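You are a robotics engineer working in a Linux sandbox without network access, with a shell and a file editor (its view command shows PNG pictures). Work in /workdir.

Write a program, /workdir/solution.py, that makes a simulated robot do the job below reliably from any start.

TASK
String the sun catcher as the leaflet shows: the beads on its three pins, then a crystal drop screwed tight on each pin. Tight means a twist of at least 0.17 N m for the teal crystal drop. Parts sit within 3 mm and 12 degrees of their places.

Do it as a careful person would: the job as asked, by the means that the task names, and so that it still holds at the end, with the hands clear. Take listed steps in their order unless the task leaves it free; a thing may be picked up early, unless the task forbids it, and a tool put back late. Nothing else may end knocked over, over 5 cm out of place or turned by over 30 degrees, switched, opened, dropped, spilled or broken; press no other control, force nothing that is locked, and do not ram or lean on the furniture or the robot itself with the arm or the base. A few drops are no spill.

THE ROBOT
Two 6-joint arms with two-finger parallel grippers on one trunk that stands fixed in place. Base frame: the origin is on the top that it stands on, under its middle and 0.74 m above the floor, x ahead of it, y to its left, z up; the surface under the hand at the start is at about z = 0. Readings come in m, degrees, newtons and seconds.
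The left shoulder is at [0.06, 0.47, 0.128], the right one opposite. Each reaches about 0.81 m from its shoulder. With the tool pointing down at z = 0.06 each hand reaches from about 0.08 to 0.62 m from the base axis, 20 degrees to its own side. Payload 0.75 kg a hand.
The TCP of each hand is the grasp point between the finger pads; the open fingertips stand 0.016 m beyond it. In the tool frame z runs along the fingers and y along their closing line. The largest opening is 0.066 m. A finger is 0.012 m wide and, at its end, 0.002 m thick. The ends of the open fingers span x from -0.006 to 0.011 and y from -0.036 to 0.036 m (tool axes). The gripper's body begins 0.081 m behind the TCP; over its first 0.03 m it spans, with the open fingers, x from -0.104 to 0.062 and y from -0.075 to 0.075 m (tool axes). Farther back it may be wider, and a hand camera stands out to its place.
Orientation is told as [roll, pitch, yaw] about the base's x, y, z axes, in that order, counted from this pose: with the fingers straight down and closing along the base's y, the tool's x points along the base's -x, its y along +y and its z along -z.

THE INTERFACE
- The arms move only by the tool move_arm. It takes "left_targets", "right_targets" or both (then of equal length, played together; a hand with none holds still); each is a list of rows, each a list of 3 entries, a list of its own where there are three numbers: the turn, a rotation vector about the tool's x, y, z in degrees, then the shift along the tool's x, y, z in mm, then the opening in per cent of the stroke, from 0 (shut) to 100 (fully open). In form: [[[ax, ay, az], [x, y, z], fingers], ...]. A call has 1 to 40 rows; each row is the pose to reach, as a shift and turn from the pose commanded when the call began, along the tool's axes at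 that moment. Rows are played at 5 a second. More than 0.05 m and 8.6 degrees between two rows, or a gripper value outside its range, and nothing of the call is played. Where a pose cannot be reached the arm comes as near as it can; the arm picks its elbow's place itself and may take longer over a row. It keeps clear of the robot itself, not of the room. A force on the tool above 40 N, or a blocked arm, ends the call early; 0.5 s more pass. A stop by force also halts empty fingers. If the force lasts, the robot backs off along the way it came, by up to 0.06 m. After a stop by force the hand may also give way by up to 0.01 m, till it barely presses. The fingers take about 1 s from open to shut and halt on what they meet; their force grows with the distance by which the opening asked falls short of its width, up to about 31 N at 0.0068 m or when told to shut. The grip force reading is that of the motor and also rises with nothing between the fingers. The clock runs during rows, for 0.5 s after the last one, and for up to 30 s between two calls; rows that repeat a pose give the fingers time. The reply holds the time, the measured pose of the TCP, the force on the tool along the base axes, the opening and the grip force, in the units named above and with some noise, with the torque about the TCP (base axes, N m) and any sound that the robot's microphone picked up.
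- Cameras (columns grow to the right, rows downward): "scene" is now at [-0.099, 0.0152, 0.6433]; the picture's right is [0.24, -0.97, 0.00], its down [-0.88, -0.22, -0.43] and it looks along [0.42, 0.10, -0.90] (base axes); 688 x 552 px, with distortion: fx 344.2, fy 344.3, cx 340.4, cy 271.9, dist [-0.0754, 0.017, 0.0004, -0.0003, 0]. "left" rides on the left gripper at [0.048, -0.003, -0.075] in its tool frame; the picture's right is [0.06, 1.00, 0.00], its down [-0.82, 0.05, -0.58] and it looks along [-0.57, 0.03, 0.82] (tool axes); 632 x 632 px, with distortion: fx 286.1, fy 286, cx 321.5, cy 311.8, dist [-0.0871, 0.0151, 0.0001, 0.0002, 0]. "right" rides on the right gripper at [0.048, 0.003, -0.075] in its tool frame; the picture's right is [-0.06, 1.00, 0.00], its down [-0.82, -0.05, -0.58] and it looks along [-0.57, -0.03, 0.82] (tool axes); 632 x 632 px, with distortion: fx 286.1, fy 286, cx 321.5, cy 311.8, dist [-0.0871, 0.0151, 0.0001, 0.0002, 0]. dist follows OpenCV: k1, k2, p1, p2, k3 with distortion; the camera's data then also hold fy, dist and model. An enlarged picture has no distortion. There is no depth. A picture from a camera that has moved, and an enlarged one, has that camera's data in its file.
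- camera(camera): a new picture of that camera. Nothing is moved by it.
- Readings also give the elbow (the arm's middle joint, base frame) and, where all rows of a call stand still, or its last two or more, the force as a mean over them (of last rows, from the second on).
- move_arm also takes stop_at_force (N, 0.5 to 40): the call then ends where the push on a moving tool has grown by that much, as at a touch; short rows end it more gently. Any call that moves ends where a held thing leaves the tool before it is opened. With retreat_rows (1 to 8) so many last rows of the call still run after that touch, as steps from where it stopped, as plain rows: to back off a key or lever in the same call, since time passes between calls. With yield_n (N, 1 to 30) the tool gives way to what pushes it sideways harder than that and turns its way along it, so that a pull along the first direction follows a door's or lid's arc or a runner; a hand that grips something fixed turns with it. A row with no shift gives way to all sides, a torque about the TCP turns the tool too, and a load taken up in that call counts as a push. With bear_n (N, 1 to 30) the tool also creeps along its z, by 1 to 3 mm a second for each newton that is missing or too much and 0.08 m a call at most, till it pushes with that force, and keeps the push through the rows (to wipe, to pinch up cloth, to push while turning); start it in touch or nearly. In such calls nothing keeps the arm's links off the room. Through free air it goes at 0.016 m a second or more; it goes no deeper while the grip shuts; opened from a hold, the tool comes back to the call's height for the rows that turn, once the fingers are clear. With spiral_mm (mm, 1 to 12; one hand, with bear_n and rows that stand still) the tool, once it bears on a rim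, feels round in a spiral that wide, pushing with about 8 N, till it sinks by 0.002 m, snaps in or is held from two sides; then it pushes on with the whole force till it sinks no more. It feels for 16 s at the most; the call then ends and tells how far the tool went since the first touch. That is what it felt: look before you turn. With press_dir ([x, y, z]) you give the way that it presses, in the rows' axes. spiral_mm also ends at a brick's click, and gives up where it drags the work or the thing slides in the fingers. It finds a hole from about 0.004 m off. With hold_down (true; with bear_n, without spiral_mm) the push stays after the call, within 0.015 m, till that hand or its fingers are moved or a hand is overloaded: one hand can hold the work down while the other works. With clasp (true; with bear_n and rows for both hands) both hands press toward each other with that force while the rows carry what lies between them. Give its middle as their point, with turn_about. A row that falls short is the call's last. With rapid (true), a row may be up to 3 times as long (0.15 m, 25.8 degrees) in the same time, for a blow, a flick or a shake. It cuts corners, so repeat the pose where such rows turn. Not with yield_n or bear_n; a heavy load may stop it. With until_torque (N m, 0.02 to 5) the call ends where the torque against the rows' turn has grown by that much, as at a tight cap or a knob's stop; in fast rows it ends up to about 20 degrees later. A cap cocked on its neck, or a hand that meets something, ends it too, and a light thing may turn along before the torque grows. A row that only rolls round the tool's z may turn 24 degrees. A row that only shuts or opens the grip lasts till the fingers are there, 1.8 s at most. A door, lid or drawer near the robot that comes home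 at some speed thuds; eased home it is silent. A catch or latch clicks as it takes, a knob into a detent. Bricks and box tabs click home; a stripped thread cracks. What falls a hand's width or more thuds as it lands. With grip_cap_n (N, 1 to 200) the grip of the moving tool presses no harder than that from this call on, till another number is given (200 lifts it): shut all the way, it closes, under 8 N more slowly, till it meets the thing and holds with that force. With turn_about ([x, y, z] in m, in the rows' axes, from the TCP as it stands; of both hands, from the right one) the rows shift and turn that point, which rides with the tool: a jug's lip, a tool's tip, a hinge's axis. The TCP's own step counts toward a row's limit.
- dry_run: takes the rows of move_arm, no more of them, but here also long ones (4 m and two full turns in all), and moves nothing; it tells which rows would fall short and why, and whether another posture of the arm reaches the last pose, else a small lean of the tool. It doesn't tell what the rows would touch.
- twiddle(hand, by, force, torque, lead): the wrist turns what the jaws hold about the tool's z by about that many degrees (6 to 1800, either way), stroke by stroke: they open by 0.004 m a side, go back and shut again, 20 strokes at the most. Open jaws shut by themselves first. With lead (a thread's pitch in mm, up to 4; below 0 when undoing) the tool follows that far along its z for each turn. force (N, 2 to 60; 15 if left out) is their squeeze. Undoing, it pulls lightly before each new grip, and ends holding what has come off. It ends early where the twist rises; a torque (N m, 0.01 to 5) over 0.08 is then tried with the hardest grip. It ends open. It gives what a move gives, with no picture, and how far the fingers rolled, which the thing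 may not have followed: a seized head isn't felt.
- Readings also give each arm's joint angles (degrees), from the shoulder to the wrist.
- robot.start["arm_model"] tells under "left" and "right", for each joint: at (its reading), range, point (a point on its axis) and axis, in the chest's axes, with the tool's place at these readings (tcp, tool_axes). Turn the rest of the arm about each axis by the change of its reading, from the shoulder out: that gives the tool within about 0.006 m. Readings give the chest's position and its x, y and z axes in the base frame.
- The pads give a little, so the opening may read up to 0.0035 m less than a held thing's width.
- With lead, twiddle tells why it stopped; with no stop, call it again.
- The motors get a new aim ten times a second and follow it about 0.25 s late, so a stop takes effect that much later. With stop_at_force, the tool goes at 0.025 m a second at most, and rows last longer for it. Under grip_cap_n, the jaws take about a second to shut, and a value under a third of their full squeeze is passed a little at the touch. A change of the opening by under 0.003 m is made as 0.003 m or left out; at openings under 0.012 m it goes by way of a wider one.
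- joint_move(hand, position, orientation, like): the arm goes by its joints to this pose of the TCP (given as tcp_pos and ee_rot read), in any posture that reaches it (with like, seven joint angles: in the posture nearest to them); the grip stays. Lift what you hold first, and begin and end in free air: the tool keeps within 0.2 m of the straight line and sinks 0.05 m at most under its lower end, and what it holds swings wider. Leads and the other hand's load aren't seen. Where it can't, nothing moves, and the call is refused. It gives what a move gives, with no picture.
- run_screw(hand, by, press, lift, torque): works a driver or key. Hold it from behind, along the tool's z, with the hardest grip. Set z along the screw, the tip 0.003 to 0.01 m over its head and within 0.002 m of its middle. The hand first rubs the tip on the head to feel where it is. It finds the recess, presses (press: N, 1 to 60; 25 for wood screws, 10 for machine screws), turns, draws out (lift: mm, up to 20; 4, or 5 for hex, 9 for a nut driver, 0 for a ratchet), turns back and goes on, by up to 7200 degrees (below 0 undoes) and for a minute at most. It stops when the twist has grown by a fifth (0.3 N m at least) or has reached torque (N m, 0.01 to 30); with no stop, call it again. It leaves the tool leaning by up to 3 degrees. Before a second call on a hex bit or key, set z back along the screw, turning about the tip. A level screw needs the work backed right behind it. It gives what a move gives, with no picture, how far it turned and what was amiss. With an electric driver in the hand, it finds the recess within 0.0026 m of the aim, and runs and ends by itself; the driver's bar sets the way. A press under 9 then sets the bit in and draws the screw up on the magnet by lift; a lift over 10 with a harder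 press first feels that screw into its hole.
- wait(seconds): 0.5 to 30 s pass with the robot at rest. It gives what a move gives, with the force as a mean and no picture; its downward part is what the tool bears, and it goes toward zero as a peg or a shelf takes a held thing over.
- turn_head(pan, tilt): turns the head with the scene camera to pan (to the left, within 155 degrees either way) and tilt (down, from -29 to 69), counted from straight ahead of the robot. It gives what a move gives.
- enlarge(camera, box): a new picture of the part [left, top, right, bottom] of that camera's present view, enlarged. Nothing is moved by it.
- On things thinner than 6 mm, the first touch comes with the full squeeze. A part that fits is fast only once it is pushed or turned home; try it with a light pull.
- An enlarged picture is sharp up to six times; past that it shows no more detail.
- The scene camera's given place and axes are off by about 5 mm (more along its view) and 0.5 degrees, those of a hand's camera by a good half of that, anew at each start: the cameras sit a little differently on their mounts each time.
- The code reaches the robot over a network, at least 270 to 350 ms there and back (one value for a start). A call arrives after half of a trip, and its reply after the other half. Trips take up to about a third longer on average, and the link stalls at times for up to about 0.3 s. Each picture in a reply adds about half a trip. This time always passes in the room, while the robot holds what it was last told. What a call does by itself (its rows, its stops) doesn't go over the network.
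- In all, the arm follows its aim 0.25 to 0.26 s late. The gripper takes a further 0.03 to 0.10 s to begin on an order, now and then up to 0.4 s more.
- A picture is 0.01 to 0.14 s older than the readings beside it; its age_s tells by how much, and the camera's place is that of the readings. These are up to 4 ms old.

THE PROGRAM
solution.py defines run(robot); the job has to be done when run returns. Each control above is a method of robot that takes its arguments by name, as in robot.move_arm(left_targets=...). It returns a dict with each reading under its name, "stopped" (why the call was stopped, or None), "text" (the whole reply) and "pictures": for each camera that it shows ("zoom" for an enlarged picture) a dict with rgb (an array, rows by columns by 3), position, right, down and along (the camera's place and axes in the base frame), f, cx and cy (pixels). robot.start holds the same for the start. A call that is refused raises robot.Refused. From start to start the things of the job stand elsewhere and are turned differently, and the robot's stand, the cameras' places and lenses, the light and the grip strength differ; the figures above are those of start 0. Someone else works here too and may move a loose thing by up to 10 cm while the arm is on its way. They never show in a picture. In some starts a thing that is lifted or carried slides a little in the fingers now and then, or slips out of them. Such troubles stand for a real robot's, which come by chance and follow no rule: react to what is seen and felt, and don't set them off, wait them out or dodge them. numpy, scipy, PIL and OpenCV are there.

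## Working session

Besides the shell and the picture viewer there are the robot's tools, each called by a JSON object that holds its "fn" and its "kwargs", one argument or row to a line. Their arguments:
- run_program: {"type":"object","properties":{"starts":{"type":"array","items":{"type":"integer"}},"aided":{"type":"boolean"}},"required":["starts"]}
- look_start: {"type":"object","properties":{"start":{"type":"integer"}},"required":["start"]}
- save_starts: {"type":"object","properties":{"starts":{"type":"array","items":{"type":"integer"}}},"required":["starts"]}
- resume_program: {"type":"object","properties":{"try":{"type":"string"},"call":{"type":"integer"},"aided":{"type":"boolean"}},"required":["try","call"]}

Start 0 reads:
time_s: 0.0
left_tcp_pos: [0.3206, 0.1489, 0.2178]
left_ee_rot: [0.9, 0.8, -0.2]
left_ft_force: [-0.9, 0.4, -0.1]
left_moment: [-0.02, -0.02, -0.04]
left_width: 0.0659
left_gripper_force: 0.1
left_joint angles: [50.9, 11.4, 0.0, 77.2, 0.1, 92.6, 50.6]
left_elbow: [0.134, 0.379, 0.4099]
right_tcp_pos: [0.328, -0.1281, 0.2176]
right_ee_rot: [-1.0, 0.9, 0.4]
right_ft_force: [0.1, 0.1, -0.1]
right_moment: [0.05, -0.07, -0.02]
right_width: 0.0659
right_gripper_force: 0.1
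right_joint angles: [51.9, 15.9, 0.0, 70.8, 0.1, 94.6, 51.4]
right_elbow: [0.1459, -0.36, 0.4]
chest position: [0.0001, 0.0001, 0.128]
chest axes: [[1.0, 0.0, 0.0], [0.0, 1.0, 0.0], [0.0, 0.0, 1.0]]
head pan, tilt: [14.0, 64.5]
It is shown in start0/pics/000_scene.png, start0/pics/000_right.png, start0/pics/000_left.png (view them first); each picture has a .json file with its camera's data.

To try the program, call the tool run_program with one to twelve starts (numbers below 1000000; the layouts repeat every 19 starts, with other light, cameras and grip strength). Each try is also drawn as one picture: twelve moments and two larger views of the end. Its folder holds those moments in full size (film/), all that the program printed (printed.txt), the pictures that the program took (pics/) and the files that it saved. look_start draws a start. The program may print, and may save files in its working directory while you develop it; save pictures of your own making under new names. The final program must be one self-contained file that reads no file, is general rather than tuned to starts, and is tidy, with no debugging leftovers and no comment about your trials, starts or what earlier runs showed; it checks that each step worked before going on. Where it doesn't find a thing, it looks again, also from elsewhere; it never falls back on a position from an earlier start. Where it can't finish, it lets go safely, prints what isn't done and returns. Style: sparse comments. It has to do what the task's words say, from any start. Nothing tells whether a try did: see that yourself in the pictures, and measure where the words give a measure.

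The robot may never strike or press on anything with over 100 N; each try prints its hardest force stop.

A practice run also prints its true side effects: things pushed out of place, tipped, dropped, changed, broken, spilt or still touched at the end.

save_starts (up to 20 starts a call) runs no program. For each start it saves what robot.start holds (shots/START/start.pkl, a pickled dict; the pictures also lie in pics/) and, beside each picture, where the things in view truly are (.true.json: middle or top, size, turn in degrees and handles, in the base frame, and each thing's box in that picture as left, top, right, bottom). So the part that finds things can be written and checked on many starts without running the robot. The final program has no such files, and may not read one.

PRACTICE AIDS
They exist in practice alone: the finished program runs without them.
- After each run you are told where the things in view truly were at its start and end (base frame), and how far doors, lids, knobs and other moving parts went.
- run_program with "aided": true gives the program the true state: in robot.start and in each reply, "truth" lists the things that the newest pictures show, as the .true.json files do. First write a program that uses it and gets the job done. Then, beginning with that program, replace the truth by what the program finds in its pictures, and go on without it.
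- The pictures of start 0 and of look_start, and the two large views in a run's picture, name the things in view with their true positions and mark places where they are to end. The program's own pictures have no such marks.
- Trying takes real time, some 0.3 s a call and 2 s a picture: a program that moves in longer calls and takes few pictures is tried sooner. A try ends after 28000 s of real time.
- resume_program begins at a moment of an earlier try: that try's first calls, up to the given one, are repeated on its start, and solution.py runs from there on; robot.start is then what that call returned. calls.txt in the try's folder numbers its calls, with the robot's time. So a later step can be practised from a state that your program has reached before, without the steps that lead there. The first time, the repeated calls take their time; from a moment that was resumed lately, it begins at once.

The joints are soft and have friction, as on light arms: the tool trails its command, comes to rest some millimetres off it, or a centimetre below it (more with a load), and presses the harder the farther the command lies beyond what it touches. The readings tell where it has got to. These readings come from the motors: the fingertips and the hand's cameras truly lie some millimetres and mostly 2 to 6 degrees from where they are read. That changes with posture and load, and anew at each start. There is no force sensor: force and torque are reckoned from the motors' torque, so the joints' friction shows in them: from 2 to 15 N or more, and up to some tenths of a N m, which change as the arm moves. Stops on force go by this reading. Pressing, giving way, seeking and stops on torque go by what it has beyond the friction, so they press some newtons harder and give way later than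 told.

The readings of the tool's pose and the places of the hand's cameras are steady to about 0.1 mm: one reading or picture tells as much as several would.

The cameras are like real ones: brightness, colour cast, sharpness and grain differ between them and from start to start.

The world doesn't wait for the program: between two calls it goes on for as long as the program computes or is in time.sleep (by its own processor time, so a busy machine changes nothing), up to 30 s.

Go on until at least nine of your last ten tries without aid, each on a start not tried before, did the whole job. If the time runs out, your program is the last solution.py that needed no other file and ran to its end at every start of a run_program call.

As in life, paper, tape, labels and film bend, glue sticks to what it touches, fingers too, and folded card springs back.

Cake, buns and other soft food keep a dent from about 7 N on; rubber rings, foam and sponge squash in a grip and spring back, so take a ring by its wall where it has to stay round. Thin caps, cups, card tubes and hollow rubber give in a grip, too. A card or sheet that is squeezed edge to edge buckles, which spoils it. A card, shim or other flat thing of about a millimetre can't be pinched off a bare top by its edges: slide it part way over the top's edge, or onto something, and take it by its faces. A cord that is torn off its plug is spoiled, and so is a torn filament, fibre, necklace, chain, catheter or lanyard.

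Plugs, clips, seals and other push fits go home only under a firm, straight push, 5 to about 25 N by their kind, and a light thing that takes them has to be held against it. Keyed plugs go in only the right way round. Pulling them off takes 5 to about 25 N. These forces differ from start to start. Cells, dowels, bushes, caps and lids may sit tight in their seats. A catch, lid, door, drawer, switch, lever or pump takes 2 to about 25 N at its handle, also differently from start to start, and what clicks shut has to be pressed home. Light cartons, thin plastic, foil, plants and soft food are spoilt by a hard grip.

```bash
cd /workdir; ls -laR . | head -60; nproc; free -g; python3 -c "import numpy, scipy, cv2, PIL, sys; print(sys.version, numpy.__version__, scipy.__version__, cv2.__version__, PIL.__version__)"; cat start0/pics/*.json
```

```text
.:
total 16
drwxr-xr-x  4 agent agent 4096 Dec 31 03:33 .
drwxr-xr-x 22 root  root  4096 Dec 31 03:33 ..
drwxr-xr-x  2 agent agent 4096 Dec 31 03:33 pics
drwxr-xr-x  3 agent agent 4096 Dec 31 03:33 start0

./pics:
total 8
drwxr-xr-x 2 agent agent 4096 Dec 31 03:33 .
drwxr-xr-x 4 agent agent 4096 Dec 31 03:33 ..

./start0:
total 12
drwxr-xr-x 3 agent agent 4096 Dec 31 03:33 .
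drwxr-xr-x 4 agent agent 4096 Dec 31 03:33 ..
drwxr-xr-x 2 agent agent 4096 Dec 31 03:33 pics

./start0/pics:
total 1596
drwxr-xr-x 2 agent agent   4096 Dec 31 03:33 .
drwxr-xr-x 3 agent agent   4096 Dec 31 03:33 ..
-rw-r--r-- 1 agent agent    273 Jan  1  1970 000_left.json
-rw-r--r-- 1 agent agent 486084 Jan  1  1970 000_left.png
-rw-r--r-- 1 agent agent    279 Jan  1  1970 000_right.json
-rw-r--r-- 1 agent agent 605079 Jan  1  1970 000_right.png
-rw-r--r-- 1 agent agent    276 Jan  1  1970 000_scene.json
-rw-r--r-- 1 agent agent 518985 Jan  1  1970 000_scene.png
2
               total        used        free      shared  buff/cache   available
Mem:               3           0           3           0           0           3
Swap:              0           0           0
3.13.15 (main, Aug  5 2026, 12:25:43) [GCC 15.3.0] 2.3.5 1.16.1 4.12.0 12.3.0
{"position": [0.2756, 0.146, 0.2938], "right": [-0.0563, 0.9983, 0.0153], "down": [0.8246, 0.0379, 0.5644], "along": [0.5629, 0.0444, -0.8254], "f": 286.1, "cx": 321.5, "cy": 311.8, "fy": 286.0, "dist": [-0.0871, 0.0151, 0.0001, 0.0002, 0], "model": "radial", "age_s": 0.1}{"position": [0.2814, -0.1234, 0.2934], "right": [0.0513, 0.9985, -0.0188], "down": [0.8253, -0.0318, 0.5637], "along": [0.5623, -0.0444, -0.8257], "f": 286.1, "cx": 321.5, "cy": 311.8, "fy": 286.0, "dist": [-0.0871, 0.0151, 0.0001, 0.0002, 0], "model": "radial", "age_s": 0.117}{"position": [-0.099, 0.0152, 0.6433], "right": [0.2422, -0.9702, 0.0], "down": [-0.8758, -0.2186, -0.4303], "along": [0.4175, 0.1042, -0.9027], "f": 344.2, "cx": 340.4, "cy": 271.9, "fy": 344.3, "dist": [-0.0754, 0.017, 0.0004, -0.0003, 0], "model": "radial", "age_s": 0.105}
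```

View /workdir/start0/pics/000_scene.png

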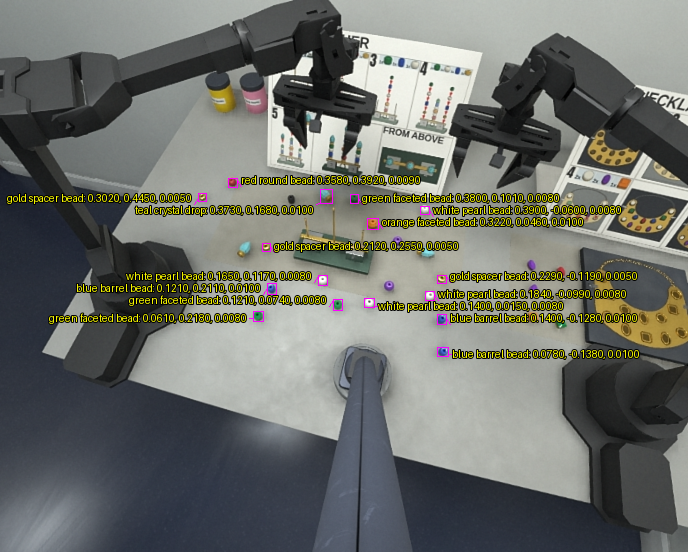

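View /workdir/start0/pics/000_right.png

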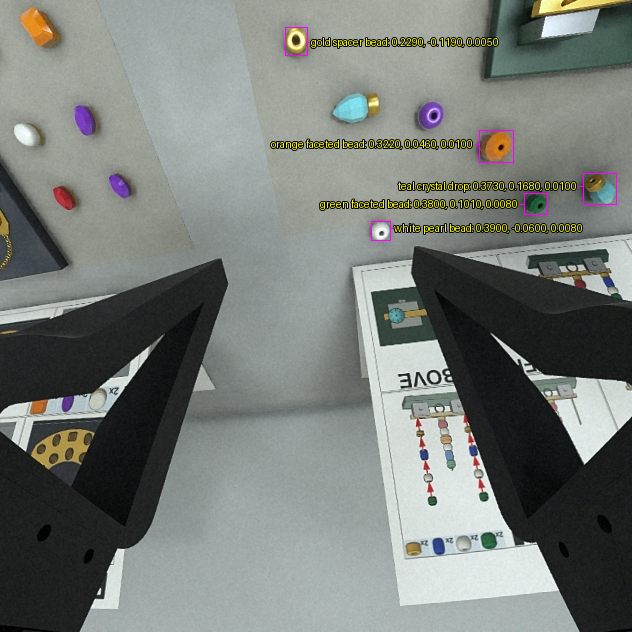

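View /workdir/start0/pics/000_left.png

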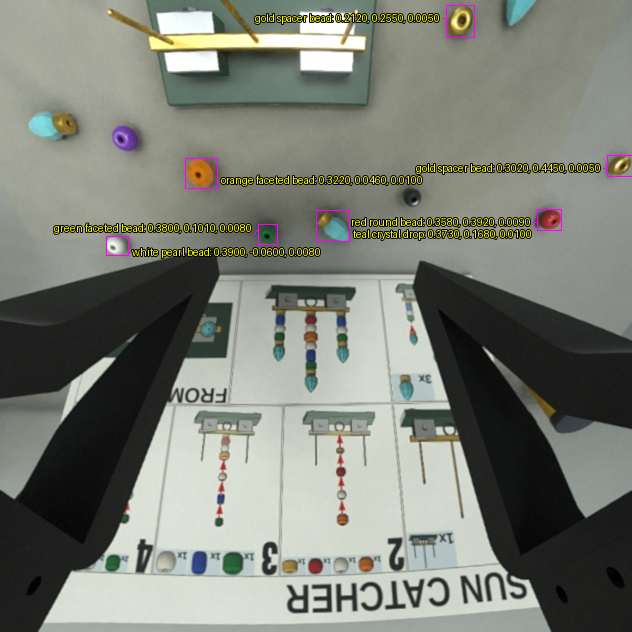

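{"fn": "save_starts", "kwargs": {
  "starts": [0,1,2,3,4,5,6,7,8,9,10,11,12,13,14,15,16,17,18]
}}

```text
shots/0: start.pkl, pics/000_scene.true.json, pics/000_right.true.json, pics/000_left.true.json
shots/1: start.pkl, pics/000_scene.true.json, pics/000_right.true.json, pics/000_left.true.json
shots/2: start.pkl, pics/000_scene.true.json, pics/000_right.true.json, pics/000_left.true.json
shots/3: start.pkl, pics/000_scene.true.json, pics/000_right.true.json, pics/000_left.true.json
shots/4: start.pkl, pics/000_scene.true.json, pics/000_right.true.json, pics/000_left.true.json
shots/5: start.pkl, pics/000_scene.true.json, pics/000_right.true.json, pics/000_left.true.json
shots/6: start.pkl, pics/000_scene.true.json, pics/000_right.true.json, pics/000_left.true.json
shots/7: start.pkl, pics/000_scene.true.json, pics/000_right.true.json, pics/000_left.true.json
shots/8: start.pkl, pics/000_scene.true.json, pics/000_right.true.json, pics/000_left.true.json
shots/9: start.pkl, pics/000_scene.true.json, pics/000_right.true.json, pics/000_left.true.json
shots/10: start.pkl, pics/000_scene.true.json, pics/000_right.true.json, pics/000_left.true.json
shots/11: start.pkl, pics/000_scene.true.json, pics/000_right.true.json, pics/000_left.true.json
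shots/12: start.pkl, pics/000_scene.true.json, pics/000_right.true.json, pics/000_left.true.json
shots/13: start.pkl, pics/000_scene.true.json, pics/000_right.true.json, pics/000_left.true.json
shots/14: start.pkl, pics/000_scene.true.json, pics/000_right.true.json, pics/000_left.true.json
shots/15: start.pkl, pics/000_scene.true.json, pics/000_right.true.json, pics/000_left.true.json
shots/16: start.pkl, pics/000_scene.true.json, pics/000_right.true.json, pics/000_left.true.json
shots/17: start.pkl, pics/000_scene.true.json, pics/000_right.true.json, pics/000_left.true.json
shots/18: start.pkl, pics/000_scene.true.json, pics/000_right.true.json, pics/000_left.true.json
```

{"fn": "look_start", "kwargs": {
  "start": 1
}}

```text
time_s: 0.0
left_tcp_pos: [0.3364, 0.387, 0.2548]
left_ee_rot: [0.2, 1.0, 0.0]
left_ft_force: [0.0, -0.3, 0.5]
left_moment: [0.02, 0.01, -0.03]
left_width: 0.0659
left_gripper_force: 0.2
left_joint angles: [16.6, -12.6, 0.0, 98.6, 0.1, 95.0, 16.6]
left_elbow: [0.053, 0.472, 0.434]
right_tcp_pos: [0.3946, -0.4693, 0.202]
right_ee_rot: [-0.1, 1.2, -0.1]
right_ft_force: [-0.1, 0.0, 0.8]
right_moment: [-0.01, 0.02, 0.04]
right_width: 0.0659
right_gripper_force: 0.0
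right_joint angles: [0.2, -3.7, 0.0, 99.4, -0.1, 85.5, 0.2]
right_elbow: [0.1002, -0.47, 0.431]
chest position: [0.0001, 0.0001, 0.128]
chest axes: [[1.0, 0.0, 0.0], [0.0, 1.0, 0.0], [0.0, 0.0, 1.0]]
head pan, tilt: [15.4, 61.4]
pictures: runs/002_start1/pics/000_scene.png, runs/002_start1/pics/000_right.png, runs/002_start1/pics/000_left.png
```

```bash
cd /workdir; ls -R shots/0 runs; cat shots/0/pics/000_scene.true.json; echo; python3 -c "
import pickle
s=pickle.load(open('shots/0/start.pkl','rb'))
for k,v in s.items():
    if k=='pictures':
        for c,p in v.items(): print(c,{a:(b if a!='rgb' else b.shape) for a,b in p.items()})
    else: print(k,repr(v))
"
```

```text
runs:
002_start1

runs/002_start1:
pics

runs/002_start1/pics:
000_left.json
000_left.png
000_right.json
000_right.png
000_scene.json
000_scene.png

shots/0:
pics
start.pkl

shots/0/pics:
000_left.json
000_left.png
000_left.true.json
000_right.json
000_right.png
000_right.true.json
000_scene.json
000_scene.png
000_scene.true.json
{"time_s": 0.0, "things": [{"name": "gold spacer bead", "centre": [0.302, 0.445, 0.005], "size": [0.016, 0.016, 0.01], "yaw": -139.0, "tilt": 0, "foot_top_z": [0.0, 0.01], "box": [198, 193, 206, 201]}, {"name": "blue barrel bead", "centre": [0.121, 0.211, 0.01], "size": [0.017, 0.017, 0.02], "yaw": 71.0, "tilt": 0, "foot_top_z": [0.0, 0.02], "box": [267, 283, 276, 294]}, {"name": "white pearl bead", "centre": [0.14, 0.015, 0.008], "size": [0.018, 0.018, 0.015], "yaw": -172.0, "tilt": 0, "foot_top_z": [0.0, 0.015], "box": [364, 298, 374, 307]}, {"name": "green faceted bead", "centre": [0.061, 0.218, 0.008], "size": [0.018, 0.018, 0.015], "yaw": -92.0, "tilt": 0, "foot_top_z": [0.0, 0.015], "box": [253, 311, 263, 321]}, {"name": "gold spacer bead", "centre": [0.229, -0.119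, 0.005], "size": [0.016, 0.016, 0.01], "yaw": -164.0, "tilt": 0, "foot_top_z": [0.0, 0.01], "box": [437, 275, 446, 283]}, {"name": "red round bead", "centre": [0.358, 0.392, 0.009], "size": [0.02, 0.02, 0.017], "yaw": -119.0, "tilt": 0, "foot_top_z": [0.0, 0.017], "box": [228, 178, 237, 187]}, {"name": "white pearl bead", "centre": [0.184, -0.099, 0.008], "size": [0.018, 0.018, 0.015], "yaw": 139.0, "tilt": 0, "foot_top_z": [0.0, 0.015], "box": [425, 291, 434, 300]}, {"name": "orange faceted bead", "centre": [0.322, 0.046, 0.01], "size": [0.024, 0.024, 0.019], "yaw": 98.0, "tilt": 0, "foot_top_z": [0.0, 0.019], "box": [367, 218, 378, 229]}, {"name": "white pearl bead", "centre": [0.39, -0.06, 0.008], "size": [0.018, 0.018, 0.015], "yaw": 49.0, "tilt": 0, "foot_top_z": [0.0, 0.015], "box": [420, 206, 429, 214]}, {"name": "blue barrel bead", "centre": [0.078, -0.138, 0.01], "size": [0.017, 0.017, 0.02], "yaw": 10.0, "tilt": 0, "foot_top_z": [0.0, 0.02], "box": [437, 347, 448, 356]}, {"name": "green faceted bead", "centre": [0.38, 0.101, 0.008], "size": [0.018, 0.018, 0.015], "yaw": 132.0, "tilt": 0, "foot_top_z": [0.0, 0.015], "box": [350, 194, 358, 203]}, {"name": "gold spacer bead", "centre": [0.212, 0.255, 0.005], "size": [0.016, 0.016, 0.01], "yaw": 146.0, "tilt": 0, "foot_top_z": [0.0, 0.01], "box": [262, 243, 270, 251]}, {"name": "blue barrel bead", "centre": [0.14, -0.128, 0.01], "size": [0.017, 0.017, 0.02], "yaw": -51.0, "tilt": 0, "foot_top_z": [0.0, 0.02], "box": [437, 314, 446, 324]}, {"name": "white pearl bead", "centre": [0.165, 0.117, 0.008], "size": [0.018, 0.018, 0.015], "yaw": -111.0, "tilt": 0, "foot_top_z": [0.0, 0.015], "box": [318, 275, 327, 285]}, {"name": "green faceted bead", "centre": [0.121, 0.074, 0.008], "size": [0.018, 0.018, 0.015], "yaw": 47.0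, "tilt": 0, "foot_top_z": [0.0, 0.015], "box": [333, 299, 342, 310]}, {"name": "teal crystal drop", "centre": [0.373, 0.168, 0.01], "size": [0.02, 0.02, 0.037], "yaw": -130.0, "tilt": 90, "foot_top_z": [0.0, 0.02], "box": [320, 189, 332, 203]}]}
stopped None
text 'time_s: 0.0\nleft_tcp_pos: [0.3206, 0.1489, 0.2178]\nleft_ee_rot: [0.9, 0.8, -0.2]\nleft_ft_force: [-0.9, 0.4, -0.1]\nleft_moment: [-0.02, -0.02, -0.04]\nleft_width: 0.0659\nleft_gripper_force: 0.1\nleft_joint angles: [50.9, 11.4, 0.0, 77.2, 0.1, 92.6, 50.6]\nleft_elbow: [0.134, 0.379, 0.4099]\nright_tcp_pos: [0.328, -0.1281, 0.2176]\nright_ee_rot: [-1.0, 0.9, 0.4]\nright_ft_force: [0.1, 0.1, -0.1]\nright_moment: [0.05, -0.07, -0.02]\nright_width: 0.0659\nright_gripper_force: 0.1\nright_joint angles: [51.9, 15.9, 0.0, 70.8, 0.1, 94.6, 51.4]\nright_elbow: [0.1459, -0.36, 0.4]\nchest position: [0.0001, 0.0001, 0.128]\nchest axes: [[1.0, 0.0, 0.0], [0.0, 1.0, 0.0], [0.0, 0.0, 1.0]]\nhead pan, tilt: [14.0, 64.5]'
time_s 0.0
left_tcp_pos [0.3206, 0.1489, 0.2178]
left_ee_rot [0.9, 0.8, -0.2]
left_ft_force [-0.9, 0.4, -0.1]
left_moment [-0.02, -0.02, -0.04]
left_width 0.0659
left_gripper_force 0.1
left_joint angles [50.9, 11.4, 0.0, 77.2, 0.1, 92.6, 50.6]
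left_elbow [0.134, 0.379, 0.4099]
right_tcp_pos [0.328, -0.1281, 0.2176]
right_ee_rot [-1.0, 0.9, 0.4]
right_ft_force [0.1, 0.1, -0.1]
right_moment [0.05, -0.07, -0.02]
right_width 0.0659
right_gripper_force 0.1
right_joint angles [51.9, 15.9, 0.0, 70.8, 0.1, 94.6, 51.4]
right_elbow [0.1459, -0.36, 0.4]
chest position [0.0001, 0.0001, 0.128]
chest axes [[1.0, 0.0, 0.0], [0.0, 1.0, 0.0], [0.0, 0.0, 1.0]]
head pan, tilt [14.0, 64.5]
scene {'position': array([-0.099 ,  0.0152,  0.6433]), 'right': array([ 0.2422, -0.9702,  0.    ]), 'down': array([-0.8758, -0.2186, -0.4303]), 'along': array([ 0.4175,  0.1042, -0.9027]), 'f': 344.2, 'cx': 340.4, 'cy': 271.9, 'fy': 344.3, 'dist': array([-0.0754,  0.017 ,  0.0004, -0.0003,  0.    ]), 'model': 'radial', 'age_s': 0.105, 'rgb': (552, 688, 3)}
right {'position': array([ 0.2814, -0.1234,  0.2934]), 'right': array([ 0.0513,  0.9985, -0.0188]), 'down': array([ 0.8253, -0.0318,  0.5637]), 'along': array([ 0.5623, -0.0444, -0.8257]), 'f': 286.1, 'cx': 321.5, 'cy': 311.8, 'fy': 286.0, 'dist': array([-0.0871,  0.0151,  0.0001,  0.0002,  0.    ]), 'model': 'radial', 'age_s': 0.117, 'rgb': (632, 632, 3)}
left {'position': array([0.2756, 0.146 , 0.2938]), 'right': array([-0.0563,  0.9983,  0.0153]), 'down': array([0.8246, 0.0379, 0.5644]), 'along': array([ 0.5629,  0.0444, -0.8254]), 'f': 286.1, 'cx': 321.5, 'cy': 311.8, 'fy': 286.0, 'dist': array([-0.0871,  0.0151,  0.0001,  0.0002,  0.    ]), 'model': 'radial', 'age_s': 0.1, 'rgb': (632, 632, 3)}
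arm_model {'left': {'at': [50.89, 11.45, 0.01, 77.19, 0.08, 92.59, 50.63], 'range': [[-175.0, 175.0], [-104.0, 70.0], [0.0, 0.0], [2.0, 178.0], [-175.0, 175.0], [-105.0, 126.0], [-175.0, 175.0]], 'point': [[0.06, 0.47, -0.048], [0.06, 0.47, 0.0], [0.06, 0.47, 0.0], [0.1344, 0.3785, 0.2823], [0.2605, 0.2234, 0.287], [0.3236, 0.1458, 0.2894], [0.322, 0.1474, 0.1847]], 'axis': [[0.0, 0.0, -1.0], [0.7759, 0.6308, 0.0], [0.0, 0.0, 0.0], [0.7759, 0.6308, 0.0], [-0.6306, 0.7757, -0.0239], [0.776, 0.6308, -0.0014], [0.0146, -0.0157, 0.9998]], 'slides': [False, False, False, False, False, False, False], 'tcp': [0.3207, 0.1489, 0.0897], 'tool_axes': [[-0.9999, 0.0037, 0.0139], [0.0039, 0.9999, 0.0156], [-0.0138, 0.0157, -0.9998]]}, 'right': {'at': [51.88, 15.88, 0.0, 70.84, 0.11, 94.58, 51.4], 'range': [[-175.0, 175.0], [-104.0, 70.0], [0.0, 0.0], [2.0, 178.0], [-175.0, 175.0], [-105.0, 126.0], [-175.0, 175.0]], 'point': [[0.06, -0.47, -0.048], [0.06, -0.47, 0.0], [0.06, -0.47, 0.0], [0.146, -0.3603, 0.2723], [0.2693, -0.2033, 0.2837], [0.3309, -0.1247, 0.2894], [0.3293, -0.1265, 0.1847]], 'axis': [[0.0, 0.0, 1.0], [-0.7867, 0.6173, 0.0], [0.0, 0.0, 0.0], [-0.7867, 0.6173, 0.0], [0.6163, 0.7854, 0.0572], [-0.7868, 0.6172, 0.0019], [-0.0155, -0.0168, -0.9997]], 'slides': [False, False, False, False, False, False, False], 'tcp': [0.3279, -0.1281, 0.0897], 'tool_axes': [[-0.9999, -0.0076, 0.0149], [-0.0079, 0.9998, -0.0166], [-0.0147, -0.0168, -0.9998]]}}
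```

View /workdir/runs/002_start1/pics/000_scene.png

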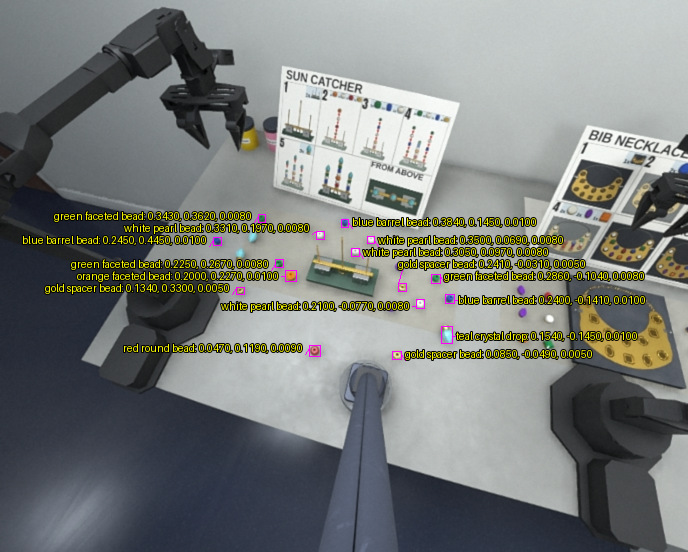

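```bash
cd /workdir; mkdir -p dev view; cat > dev/mont.py <<'E'
import sys, cv2, numpy as np
def mont(ims, cols, out, labels=None):
    h=max(i.shape[0] for i in ims); w=max(i.shape[1] for i in ims)
    rows=(len(ims)+cols-1)//cols
    M=np.zeros((rows*h,cols*w,3),np.uint8)
    for k,i in enumerate(ims):
        r,c=divmod(k,cols); M[r*h:r*h+i.shape[0],c*w:c*w+i.shape[1]]=i
        if labels: cv2.putText(M,str(labels[k]),(c*w+3,r*h+14),cv2.FONT_HERSHEY_SIMPLEX,0.5,(0,255,255),1)
    cv2.imwrite(out,M)
E
python3 -c "
import sys; sys.path.insert(0,'dev')
from mont import *
ims=[cv2.imread(f'shots/{s}/pics/000_scene.png')[20:440,60:640] for s in range(19)]
mont(ims[1:10],3,'view/a.png',list(range(1,10)));mont(ims[10:19],3,'view/b.png',list(range(10,19)))
"
python3 - <<'E'
import json,collections
for s in range(19):
    T={}
    for c in ['scene','left','right']:
        for t in json.load(open(f'/workdir/shots/{s}/pics/000_{c}.true.json'))['things']:
            T[(t['name'],tuple(t['centre']))]=t
    cnt=collections.Counter(k[0] for k in T)
    xs=[k[1][0] for k in T]; ys=[k[1][1] for k in T]
    print(s,dict(cnt),min(xs),max(xs),min(ys),max(ys), [ (t['tilt'],t['yaw']) for t in T.values() if t['tilt']])
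E
```

```text
0 {'gold spacer bead': 3, 'blue barrel bead': 3, 'white pearl bead': 4, 'green faceted bead': 3, 'red round bead': 1, 'orange faceted bead': 1, 'teal crystal drop': 1} 0.061 0.39 -0.138 0.445 [(90, -130.0)]
1 {'gold spacer bead': 3, 'blue barrel bead': 3, 'white pearl bead': 4, 'green faceted bead': 3, 'red round bead': 1, 'orange faceted bead': 1, 'teal crystal drop': 1} 0.047 0.384 -0.145 0.445 [(90, 22.0)]
2 {'gold spacer bead': 3, 'blue barrel bead': 3, 'white pearl bead': 4, 'green faceted bead': 3, 'red round bead': 1, 'orange faceted bead': 1, 'teal crystal drop': 1} 0.081 0.554 -0.212 0.406 [(90, -68.0)]
3 {'gold spacer bead': 3, 'blue barrel bead': 3, 'white pearl bead': 4, 'green faceted bead': 3, 'red round bead': 1, 'orange faceted bead': 1, 'teal crystal drop': 1} 0.114 0.459 -0.219 0.366 [(90, 34.0)]
4 {'gold spacer bead': 3, 'blue barrel bead': 3, 'white pearl bead': 4, 'green faceted bead': 3, 'red round bead': 1, 'orange faceted bead': 1, 'teal crystal drop': 1} 0.061 0.497 -0.258 0.396 [(90, -174.0)]
5 {'gold spacer bead': 3, 'blue barrel bead': 3, 'white pearl bead': 4, 'green faceted bead': 3, 'red round bead': 1, 'orange faceted bead': 1, 'teal crystal drop': 1} 0.067 0.432 -0.169 0.441 [(90, -84.0)]
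6 {'gold spacer bead': 3, 'blue barrel bead': 3, 'white pearl bead': 4, 'green faceted bead': 3, 'red round bead': 1, 'orange faceted bead': 1, 'teal crystal drop': 1} 0.031 0.442 -0.278 0.305 [(90, -40.0)]
7 {'gold spacer bead': 3, 'blue barrel bead': 3, 'white pearl bead': 4, 'green faceted bead': 3, 'red round bead': 1, 'orange faceted bead': 1, 'teal crystal drop': 1} 0.08 0.411 -0.236 0.324 [(90, -23.0)]
8 {'gold spacer bead': 3, 'blue barrel bead': 3, 'white pearl bead': 4, 'green faceted bead': 3, 'red round bead': 1, 'orange faceted bead': 1, 'teal crystal drop': 1} 0.116 0.399 -0.273 0.31 [(90, -127.0)]
9 {'gold spacer bead': 3, 'blue barrel bead': 3, 'white pearl bead': 4, 'green faceted bead': 3, 'red round bead': 1, 'orange faceted bead': 1, 'teal crystal drop': 1} 0.143 0.481 -0.174 0.3 [(90, 154.0)]
10 {'gold spacer bead': 3, 'blue barrel bead': 3, 'white pearl bead': 4, 'green faceted bead': 3, 'red round bead': 1, 'orange faceted bead': 1, 'teal crystal drop': 1} 0.042 0.416 -0.257 0.437 [(90, -95.0)]
11 {'gold spacer bead': 3, 'blue barrel bead': 3, 'white pearl bead': 4, 'green faceted bead': 3, 'red round bead': 1, 'orange faceted bead': 1, 'teal crystal drop': 1} 0.072 0.378 -0.298 0.297 [(90, 60.0)]
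12 {'gold spacer bead': 3, 'blue barrel bead': 3, 'white pearl bead': 4, 'green faceted bead': 3, 'red round bead': 1, 'orange faceted bead': 1, 'teal crystal drop': 1} 0.101 0.429 -0.23 0.368 [(90, -159.0)]
13 {'gold spacer bead': 3, 'blue barrel bead': 3, 'white pearl bead': 4, 'green faceted bead': 3, 'red round bead': 1, 'orange faceted bead': 1, 'teal crystal drop': 1} 0.047 0.493 -0.16 0.388 [(90, 20.0)]
14 {'gold spacer bead': 3, 'blue barrel bead': 3, 'white pearl bead': 4, 'green faceted bead': 3, 'red round bead': 1, 'orange faceted bead': 1, 'teal crystal drop': 1} 0.133 0.443 -0.279 0.386 [(90, 76.0)]
15 {'gold spacer bead': 3, 'blue barrel bead': 3, 'white pearl bead': 4, 'green faceted bead': 3, 'red round bead': 1, 'orange faceted bead': 1, 'teal crystal drop': 1} 0.085 0.424 -0.171 0.442 [(90, -170.0)]
16 {'gold spacer bead': 3, 'blue barrel bead': 3, 'white pearl bead': 4, 'green faceted bead': 3, 'red round bead': 1, 'orange faceted bead': 1, 'teal crystal drop': 1} 0.04 0.494 -0.239 0.397 [(90, 42.0)]
17 {'gold spacer bead': 3, 'blue barrel bead': 3, 'white pearl bead': 4, 'green faceted bead': 3, 'red round bead': 1, 'orange faceted bead': 1, 'teal crystal drop': 1} 0.057 0.445 -0.262 0.382 [(90, -173.0)]
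18 {'gold spacer bead': 3, 'blue barrel bead': 3, 'white pearl bead': 4, 'green faceted bead': 3, 'red round bead': 1, 'orange faceted bead': 1, 'teal crystal drop': 1} 0.077 0.425 -0.159 0.427 [(90, 38.0)]
```

View /workdir/view/a.png

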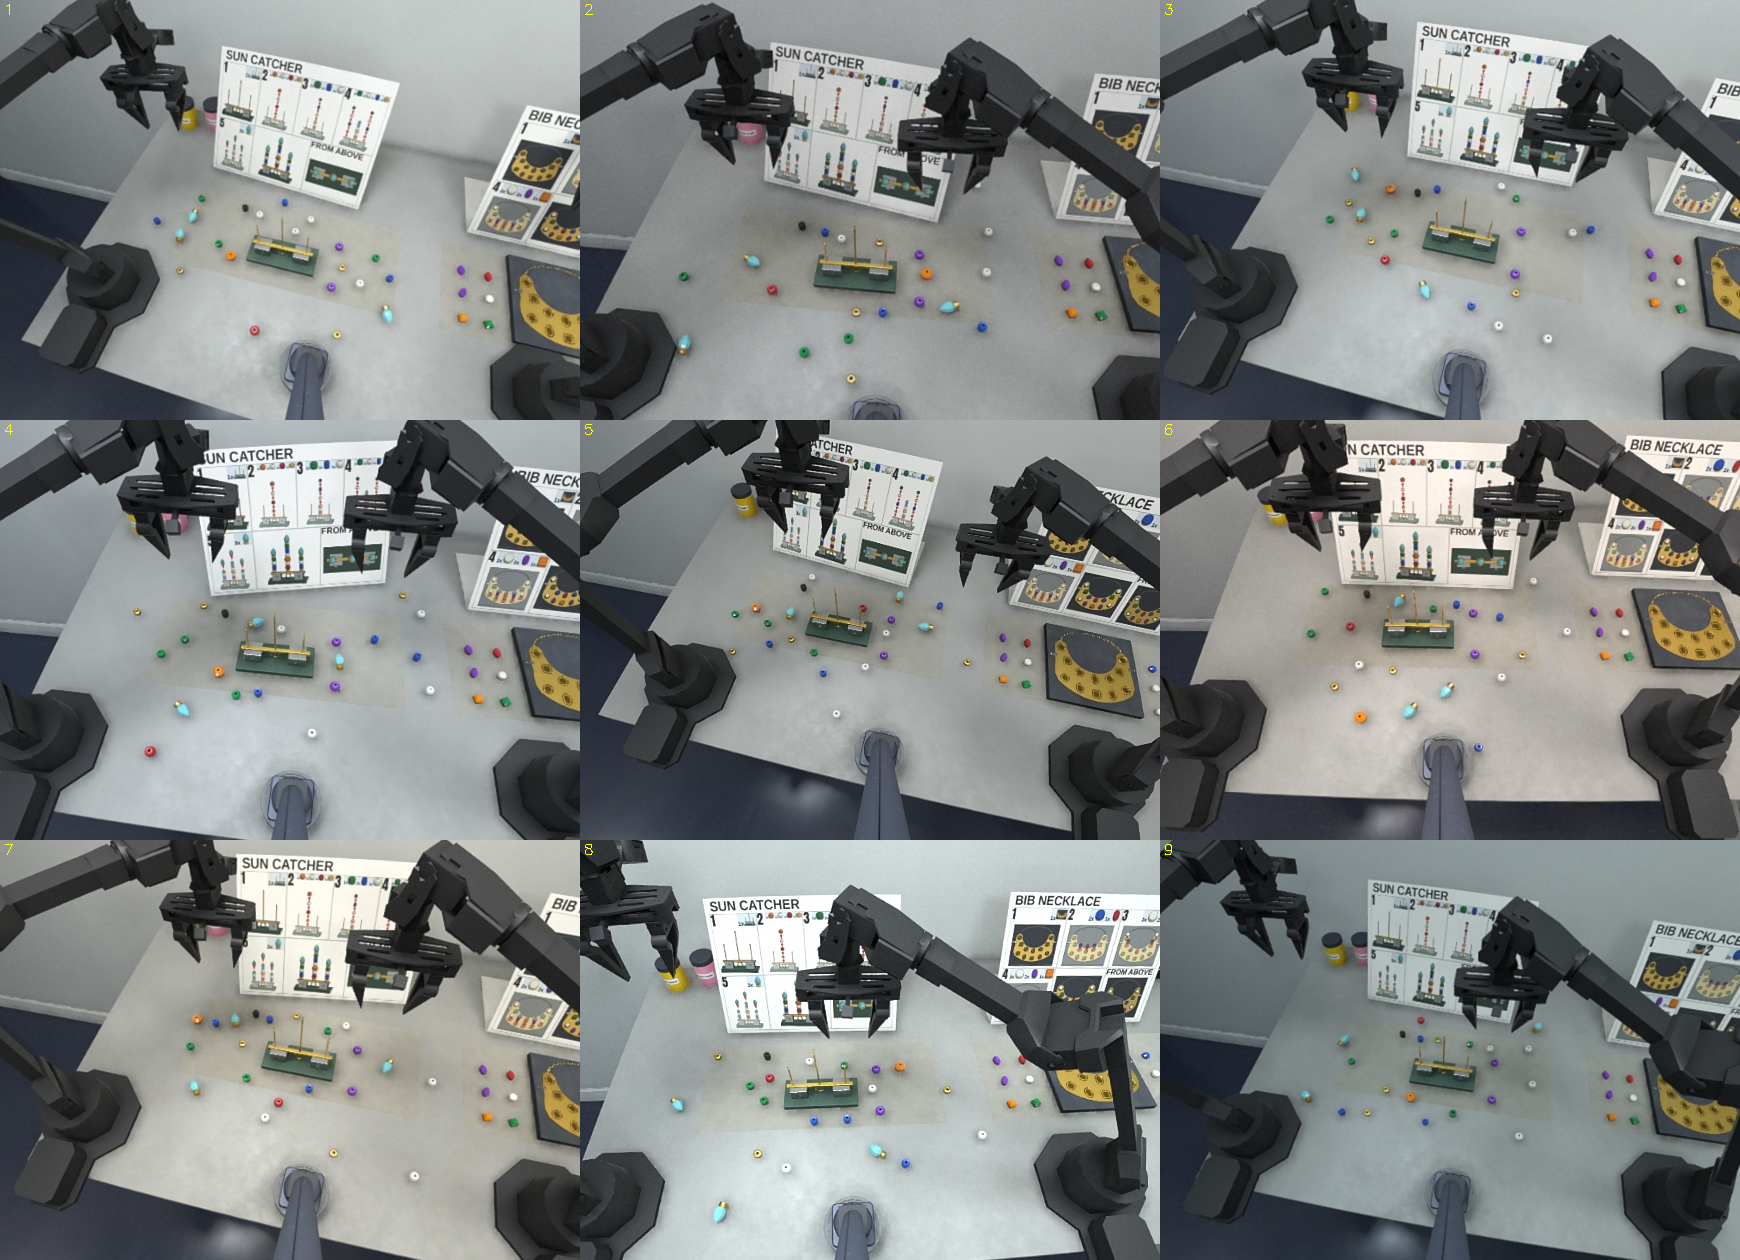

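View /workdir/view/b.png

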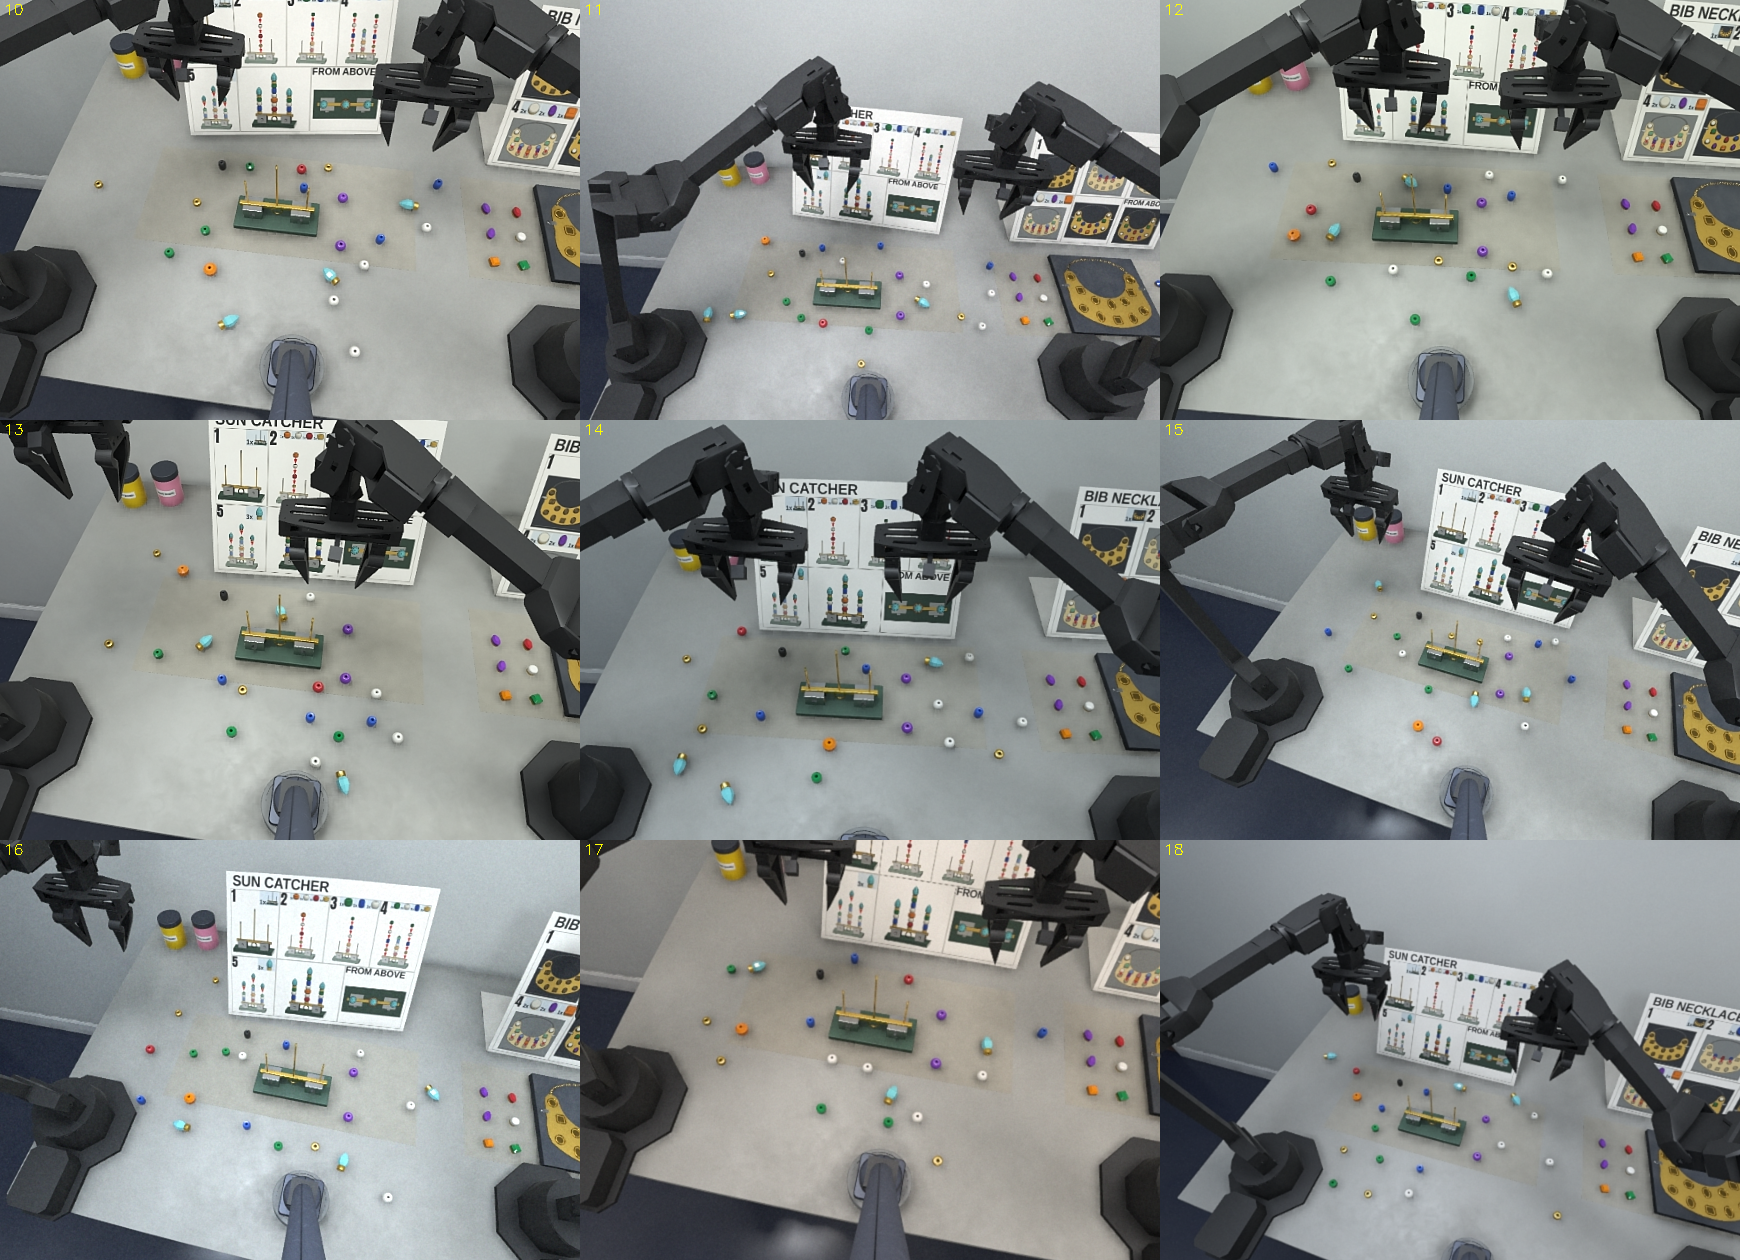

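```bash
cd /workdir; cat > solution.py <<'E'
import numpy as np
def run(robot):
    print(dir(robot))
    print(robot.start.get('truth'))
    for box in ([275,65,365,155],[330,75,420,165],[375,90,465,180],[270,130,360,220],[345,140,435,230],[295,225,390,305],[225,215,305,295],[410,290,470,350]):
        r=robot.enlarge(camera='scene',box=box)
        print({k:v for k,v in r.items() if k not in('pictures','truth')})
        for c,p in r['pictures'].items(): print(c,{a:(b if a!='rgb' else b.shape) for a,b in p.items()})
    r=robot.camera(camera='left')
    print({k:v for k,v in r.items() if k not in('pictures','truth')})
    r=robot.move_arm(left_targets=[[[0,0,0],[0,0,10],100]])
    print({k:v for k,v in r.items() if k not in('pictures','truth')}, r['pictures'].keys())
    r=robot.dry_run(left_targets=[[[0,0,0],[0,0,10],100]])
    print(r)
    r=robot.wait(seconds=0.5)
    print(r)
E
```

```text
(no output)
```

{"fn": "run_program", "kwargs": {
  "starts": [1],
  "aided": true
}}

```text
start 1: the program ran to its end; ended at 7 s after 12 calls; force stops 0; side effects: none; picture: runs/003_start1/film.png
truly, at the start (base frame, m): gold spacer bead middle [0.134, 0.33, 0.005], turned 146.0 degrees; blue barrel bead middle [0.245, 0.445, 0.01], turned -98.0 degrees; white pearl bead middle [0.35, 0.069, 0.008], turned 117.0 degrees; green faceted bead middle [0.343, 0.362, 0.008], turned 62.0 degrees; gold spacer bead middle [0.085, -0.049, 0.005], turned 123.0 degrees; red round bead middle [0.047, 0.119, 0.009], turned -114.0 degrees; white pearl bead middle [0.21, -0.077, 0.008], turned 59.0 degrees; orange faceted bead middle [0.2, 0.227, 0.01], turned -168.0 degrees; white pearl bead middle [0.331, 0.197, 0.008], turned -52.0 degrees; blue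 barrel bead middle [0.24, -0.141, 0.01], turned 47.0 degrees; green faceted bead middle [0.286, -0.104, 0.008], turned -169.0 degrees; gold spacer bead middle [0.241, -0.031, 0.005], turned -81.0 degrees; blue barrel bead middle [0.384, 0.145, 0.01], turned -99.0 degrees; white pearl bead middle [0.305, 0.097, 0.008], turned -89.0 degrees; green faceted bead middle [0.225, 0.267, 0.008], turned 73.0 degrees; teal crystal drop middle [0.154, -0.145, 0.01], turned 22.0 degrees
truly, at the end (base frame, m): gold spacer bead middle [0.134, 0.33, 0.005], turned 146.0 degrees; blue barrel bead middle [0.245, 0.445, 0.01], turned -98.0 degrees; white pearl bead middle [0.35, 0.069, 0.008], turned 117.0 degrees; green faceted bead middle [0.343, 0.362, 0.008], turned 62.0 degrees; gold spacer bead middle [0.085, -0.049, 0.005], turned 123.0 degrees; red round bead middle [0.047, 0.119, 0.009], turned -114.0 degrees; white pearl bead middle [0.21, -0.077, 0.008], turned 59.0 degrees; orange faceted bead middle [0.2, 0.227, 0.01], turned -168.0 degrees; white pearl bead middle [0.331, 0.197, 0.008], turned -52.0 degrees; blue barrel bead middle [0.24, -0.141, 0.01], turned 47.0 degrees; green faceted bead middle [0.286, -0.104, 0.008], turned -169.0 degrees; gold spacer bead middle [0.241, -0.031, 0.005], turned -81.0 degrees; blue barrel bead middle [0.384, 0.145, 0.01], turned -99.0 degrees; white pearl bead middle [0.305, 0.097, 0.008], turned -89.0 degrees; green faceted bead middle [0.225, 0.267, 0.008], turned 73.0 degrees; teal crystal drop middle [0.154, -0.145, 0.01], turned 22.0 degrees
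 position': [0.0001, 0.0001, 0.128], 'chest axes': [[1.0, 0.0, 0.0], [0.0, 1.0, 0.0], [0.0, 0.0, 1.0]], 'head pan, tilt': [15.4, 61.4], 'truth': [{'name': 'gold spacer bead', 'centre': [0.134, 0.33, 0.005], 'size': [0.016, 0.016, 0.01], 'yaw': 146.0, 'tilt': 0, 'foot_top_z': [0.0, 0.01]}, {'name': 'blue barrel bead', 'centre': [0.245, 0.445, 0.01], 'size': [0.017, 0.017, 0.02], 'yaw': -98.0, 'tilt': 0, 'foot_top_z': [0.0, 0.02]}, {'name': 'white pearl bead', 'centre': [0.35, 0.069, 0.008], 'size': [0.018, 0.018, 0.015], 'yaw': 117.0, 'tilt': 0, 'foot_top_z': [0.0, 0.015]}, {'name': 'green faceted bead', 'centre': [0.343, 0.362, 0.008], 'size': [0.018, 0.018, 0.015], 'yaw': 62.0, 'tilt': 0, 'foot_top_z': [0.0, 0.015]}, {'name': 'gold spacer bead', 'centre': [0.085, -0.049, 0.005], 'size': [0.016, 0.016, 0.01], 'yaw': 123.0, 'tilt': 0, 'foot_top_z': [0.0, 0.01]}, {'name': 'red round bead', 'centre': [0.047, 0.119, 0.009], 'size': [0.02, 0.02, 0.017], 'yaw': -114.0, 'tilt': 0, 'foot_top_z': [0.0, 0.017]}, {'name': 'white pearl bead', 'centre': [0.21, -0.077, 0.008], 'size': [0.018, 0.018, 0.015], 'yaw': 59.0, 'tilt': 0, 'foot_top_z': [0.0, 0.015]}, {'name': 'orange faceted bead', 'centre': [0.2, 0.227, 0.01], 'size': [0.024, 0.024, 0.019], 'yaw': -168.0, 'tilt': 0, 'foot_top_z': [0.0, 0.019]}, {'name': 'white pearl bead', 'centre': [0.331, 0.197, 0.008], 'size': [0.018, 0.018, 0.015], 'yaw': -52.0, 'tilt': 0, 'foot_top_z': [0.0, 0.015]}, {'name': 'blue barrel bead', 'centre': [0.24, -0.141, 0.01], 'size': [0.017, 0.017, 0.02], 'yaw': 47.0, 'tilt': 0, 'foot_top_z': [0.0, 0.02]}, {'name': 'green faceted bead', 'centre': [0.286, -0.104, 0.008], 'size': [0.018, 0.018, 0.015], 'yaw': -169.0, 'tilt': 0, 'foot_top_z': [0.0, 0.015]}, {'name': 'gold spacer bead', 'centre': [0.241, -0.031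, 0.005], 'size': [0.016, 0.016, 0.01], 'yaw': -81.0, 'tilt': 0, 'foot_top_z': [0.0, 0.01]}, {'name': 'blue barrel bead', 'centre': [0.384, 0.145, 0.01], 'size': [0.017, 0.017, 0.02], 'yaw': -99.0, 'tilt': 0, 'foot_top_z': [0.0, 0.02]}, {'name': 'white pearl bead', 'centre': [0.305, 0.097, 0.008], 'size': [0.018, 0.018, 0.015], 'yaw': -89.0, 'tilt': 0, 'foot_top_z': [0.0, 0.015]}, {'name': 'green faceted bead', 'centre': [0.225, 0.267, 0.008], 'size': [0.018, 0.018, 0.015], 'yaw': 73.0, 'tilt': 0, 'foot_top_z': [0.0, 0.015]}, {'name': 'teal crystal drop', 'centre': [0.154, -0.145, 0.01], 'size': [0.02, 0.02, 0.037], 'yaw': 22.0, 'tilt': 90, 'foot_top_z': [0.0, 0.02]}], 'pictures': {}}
```

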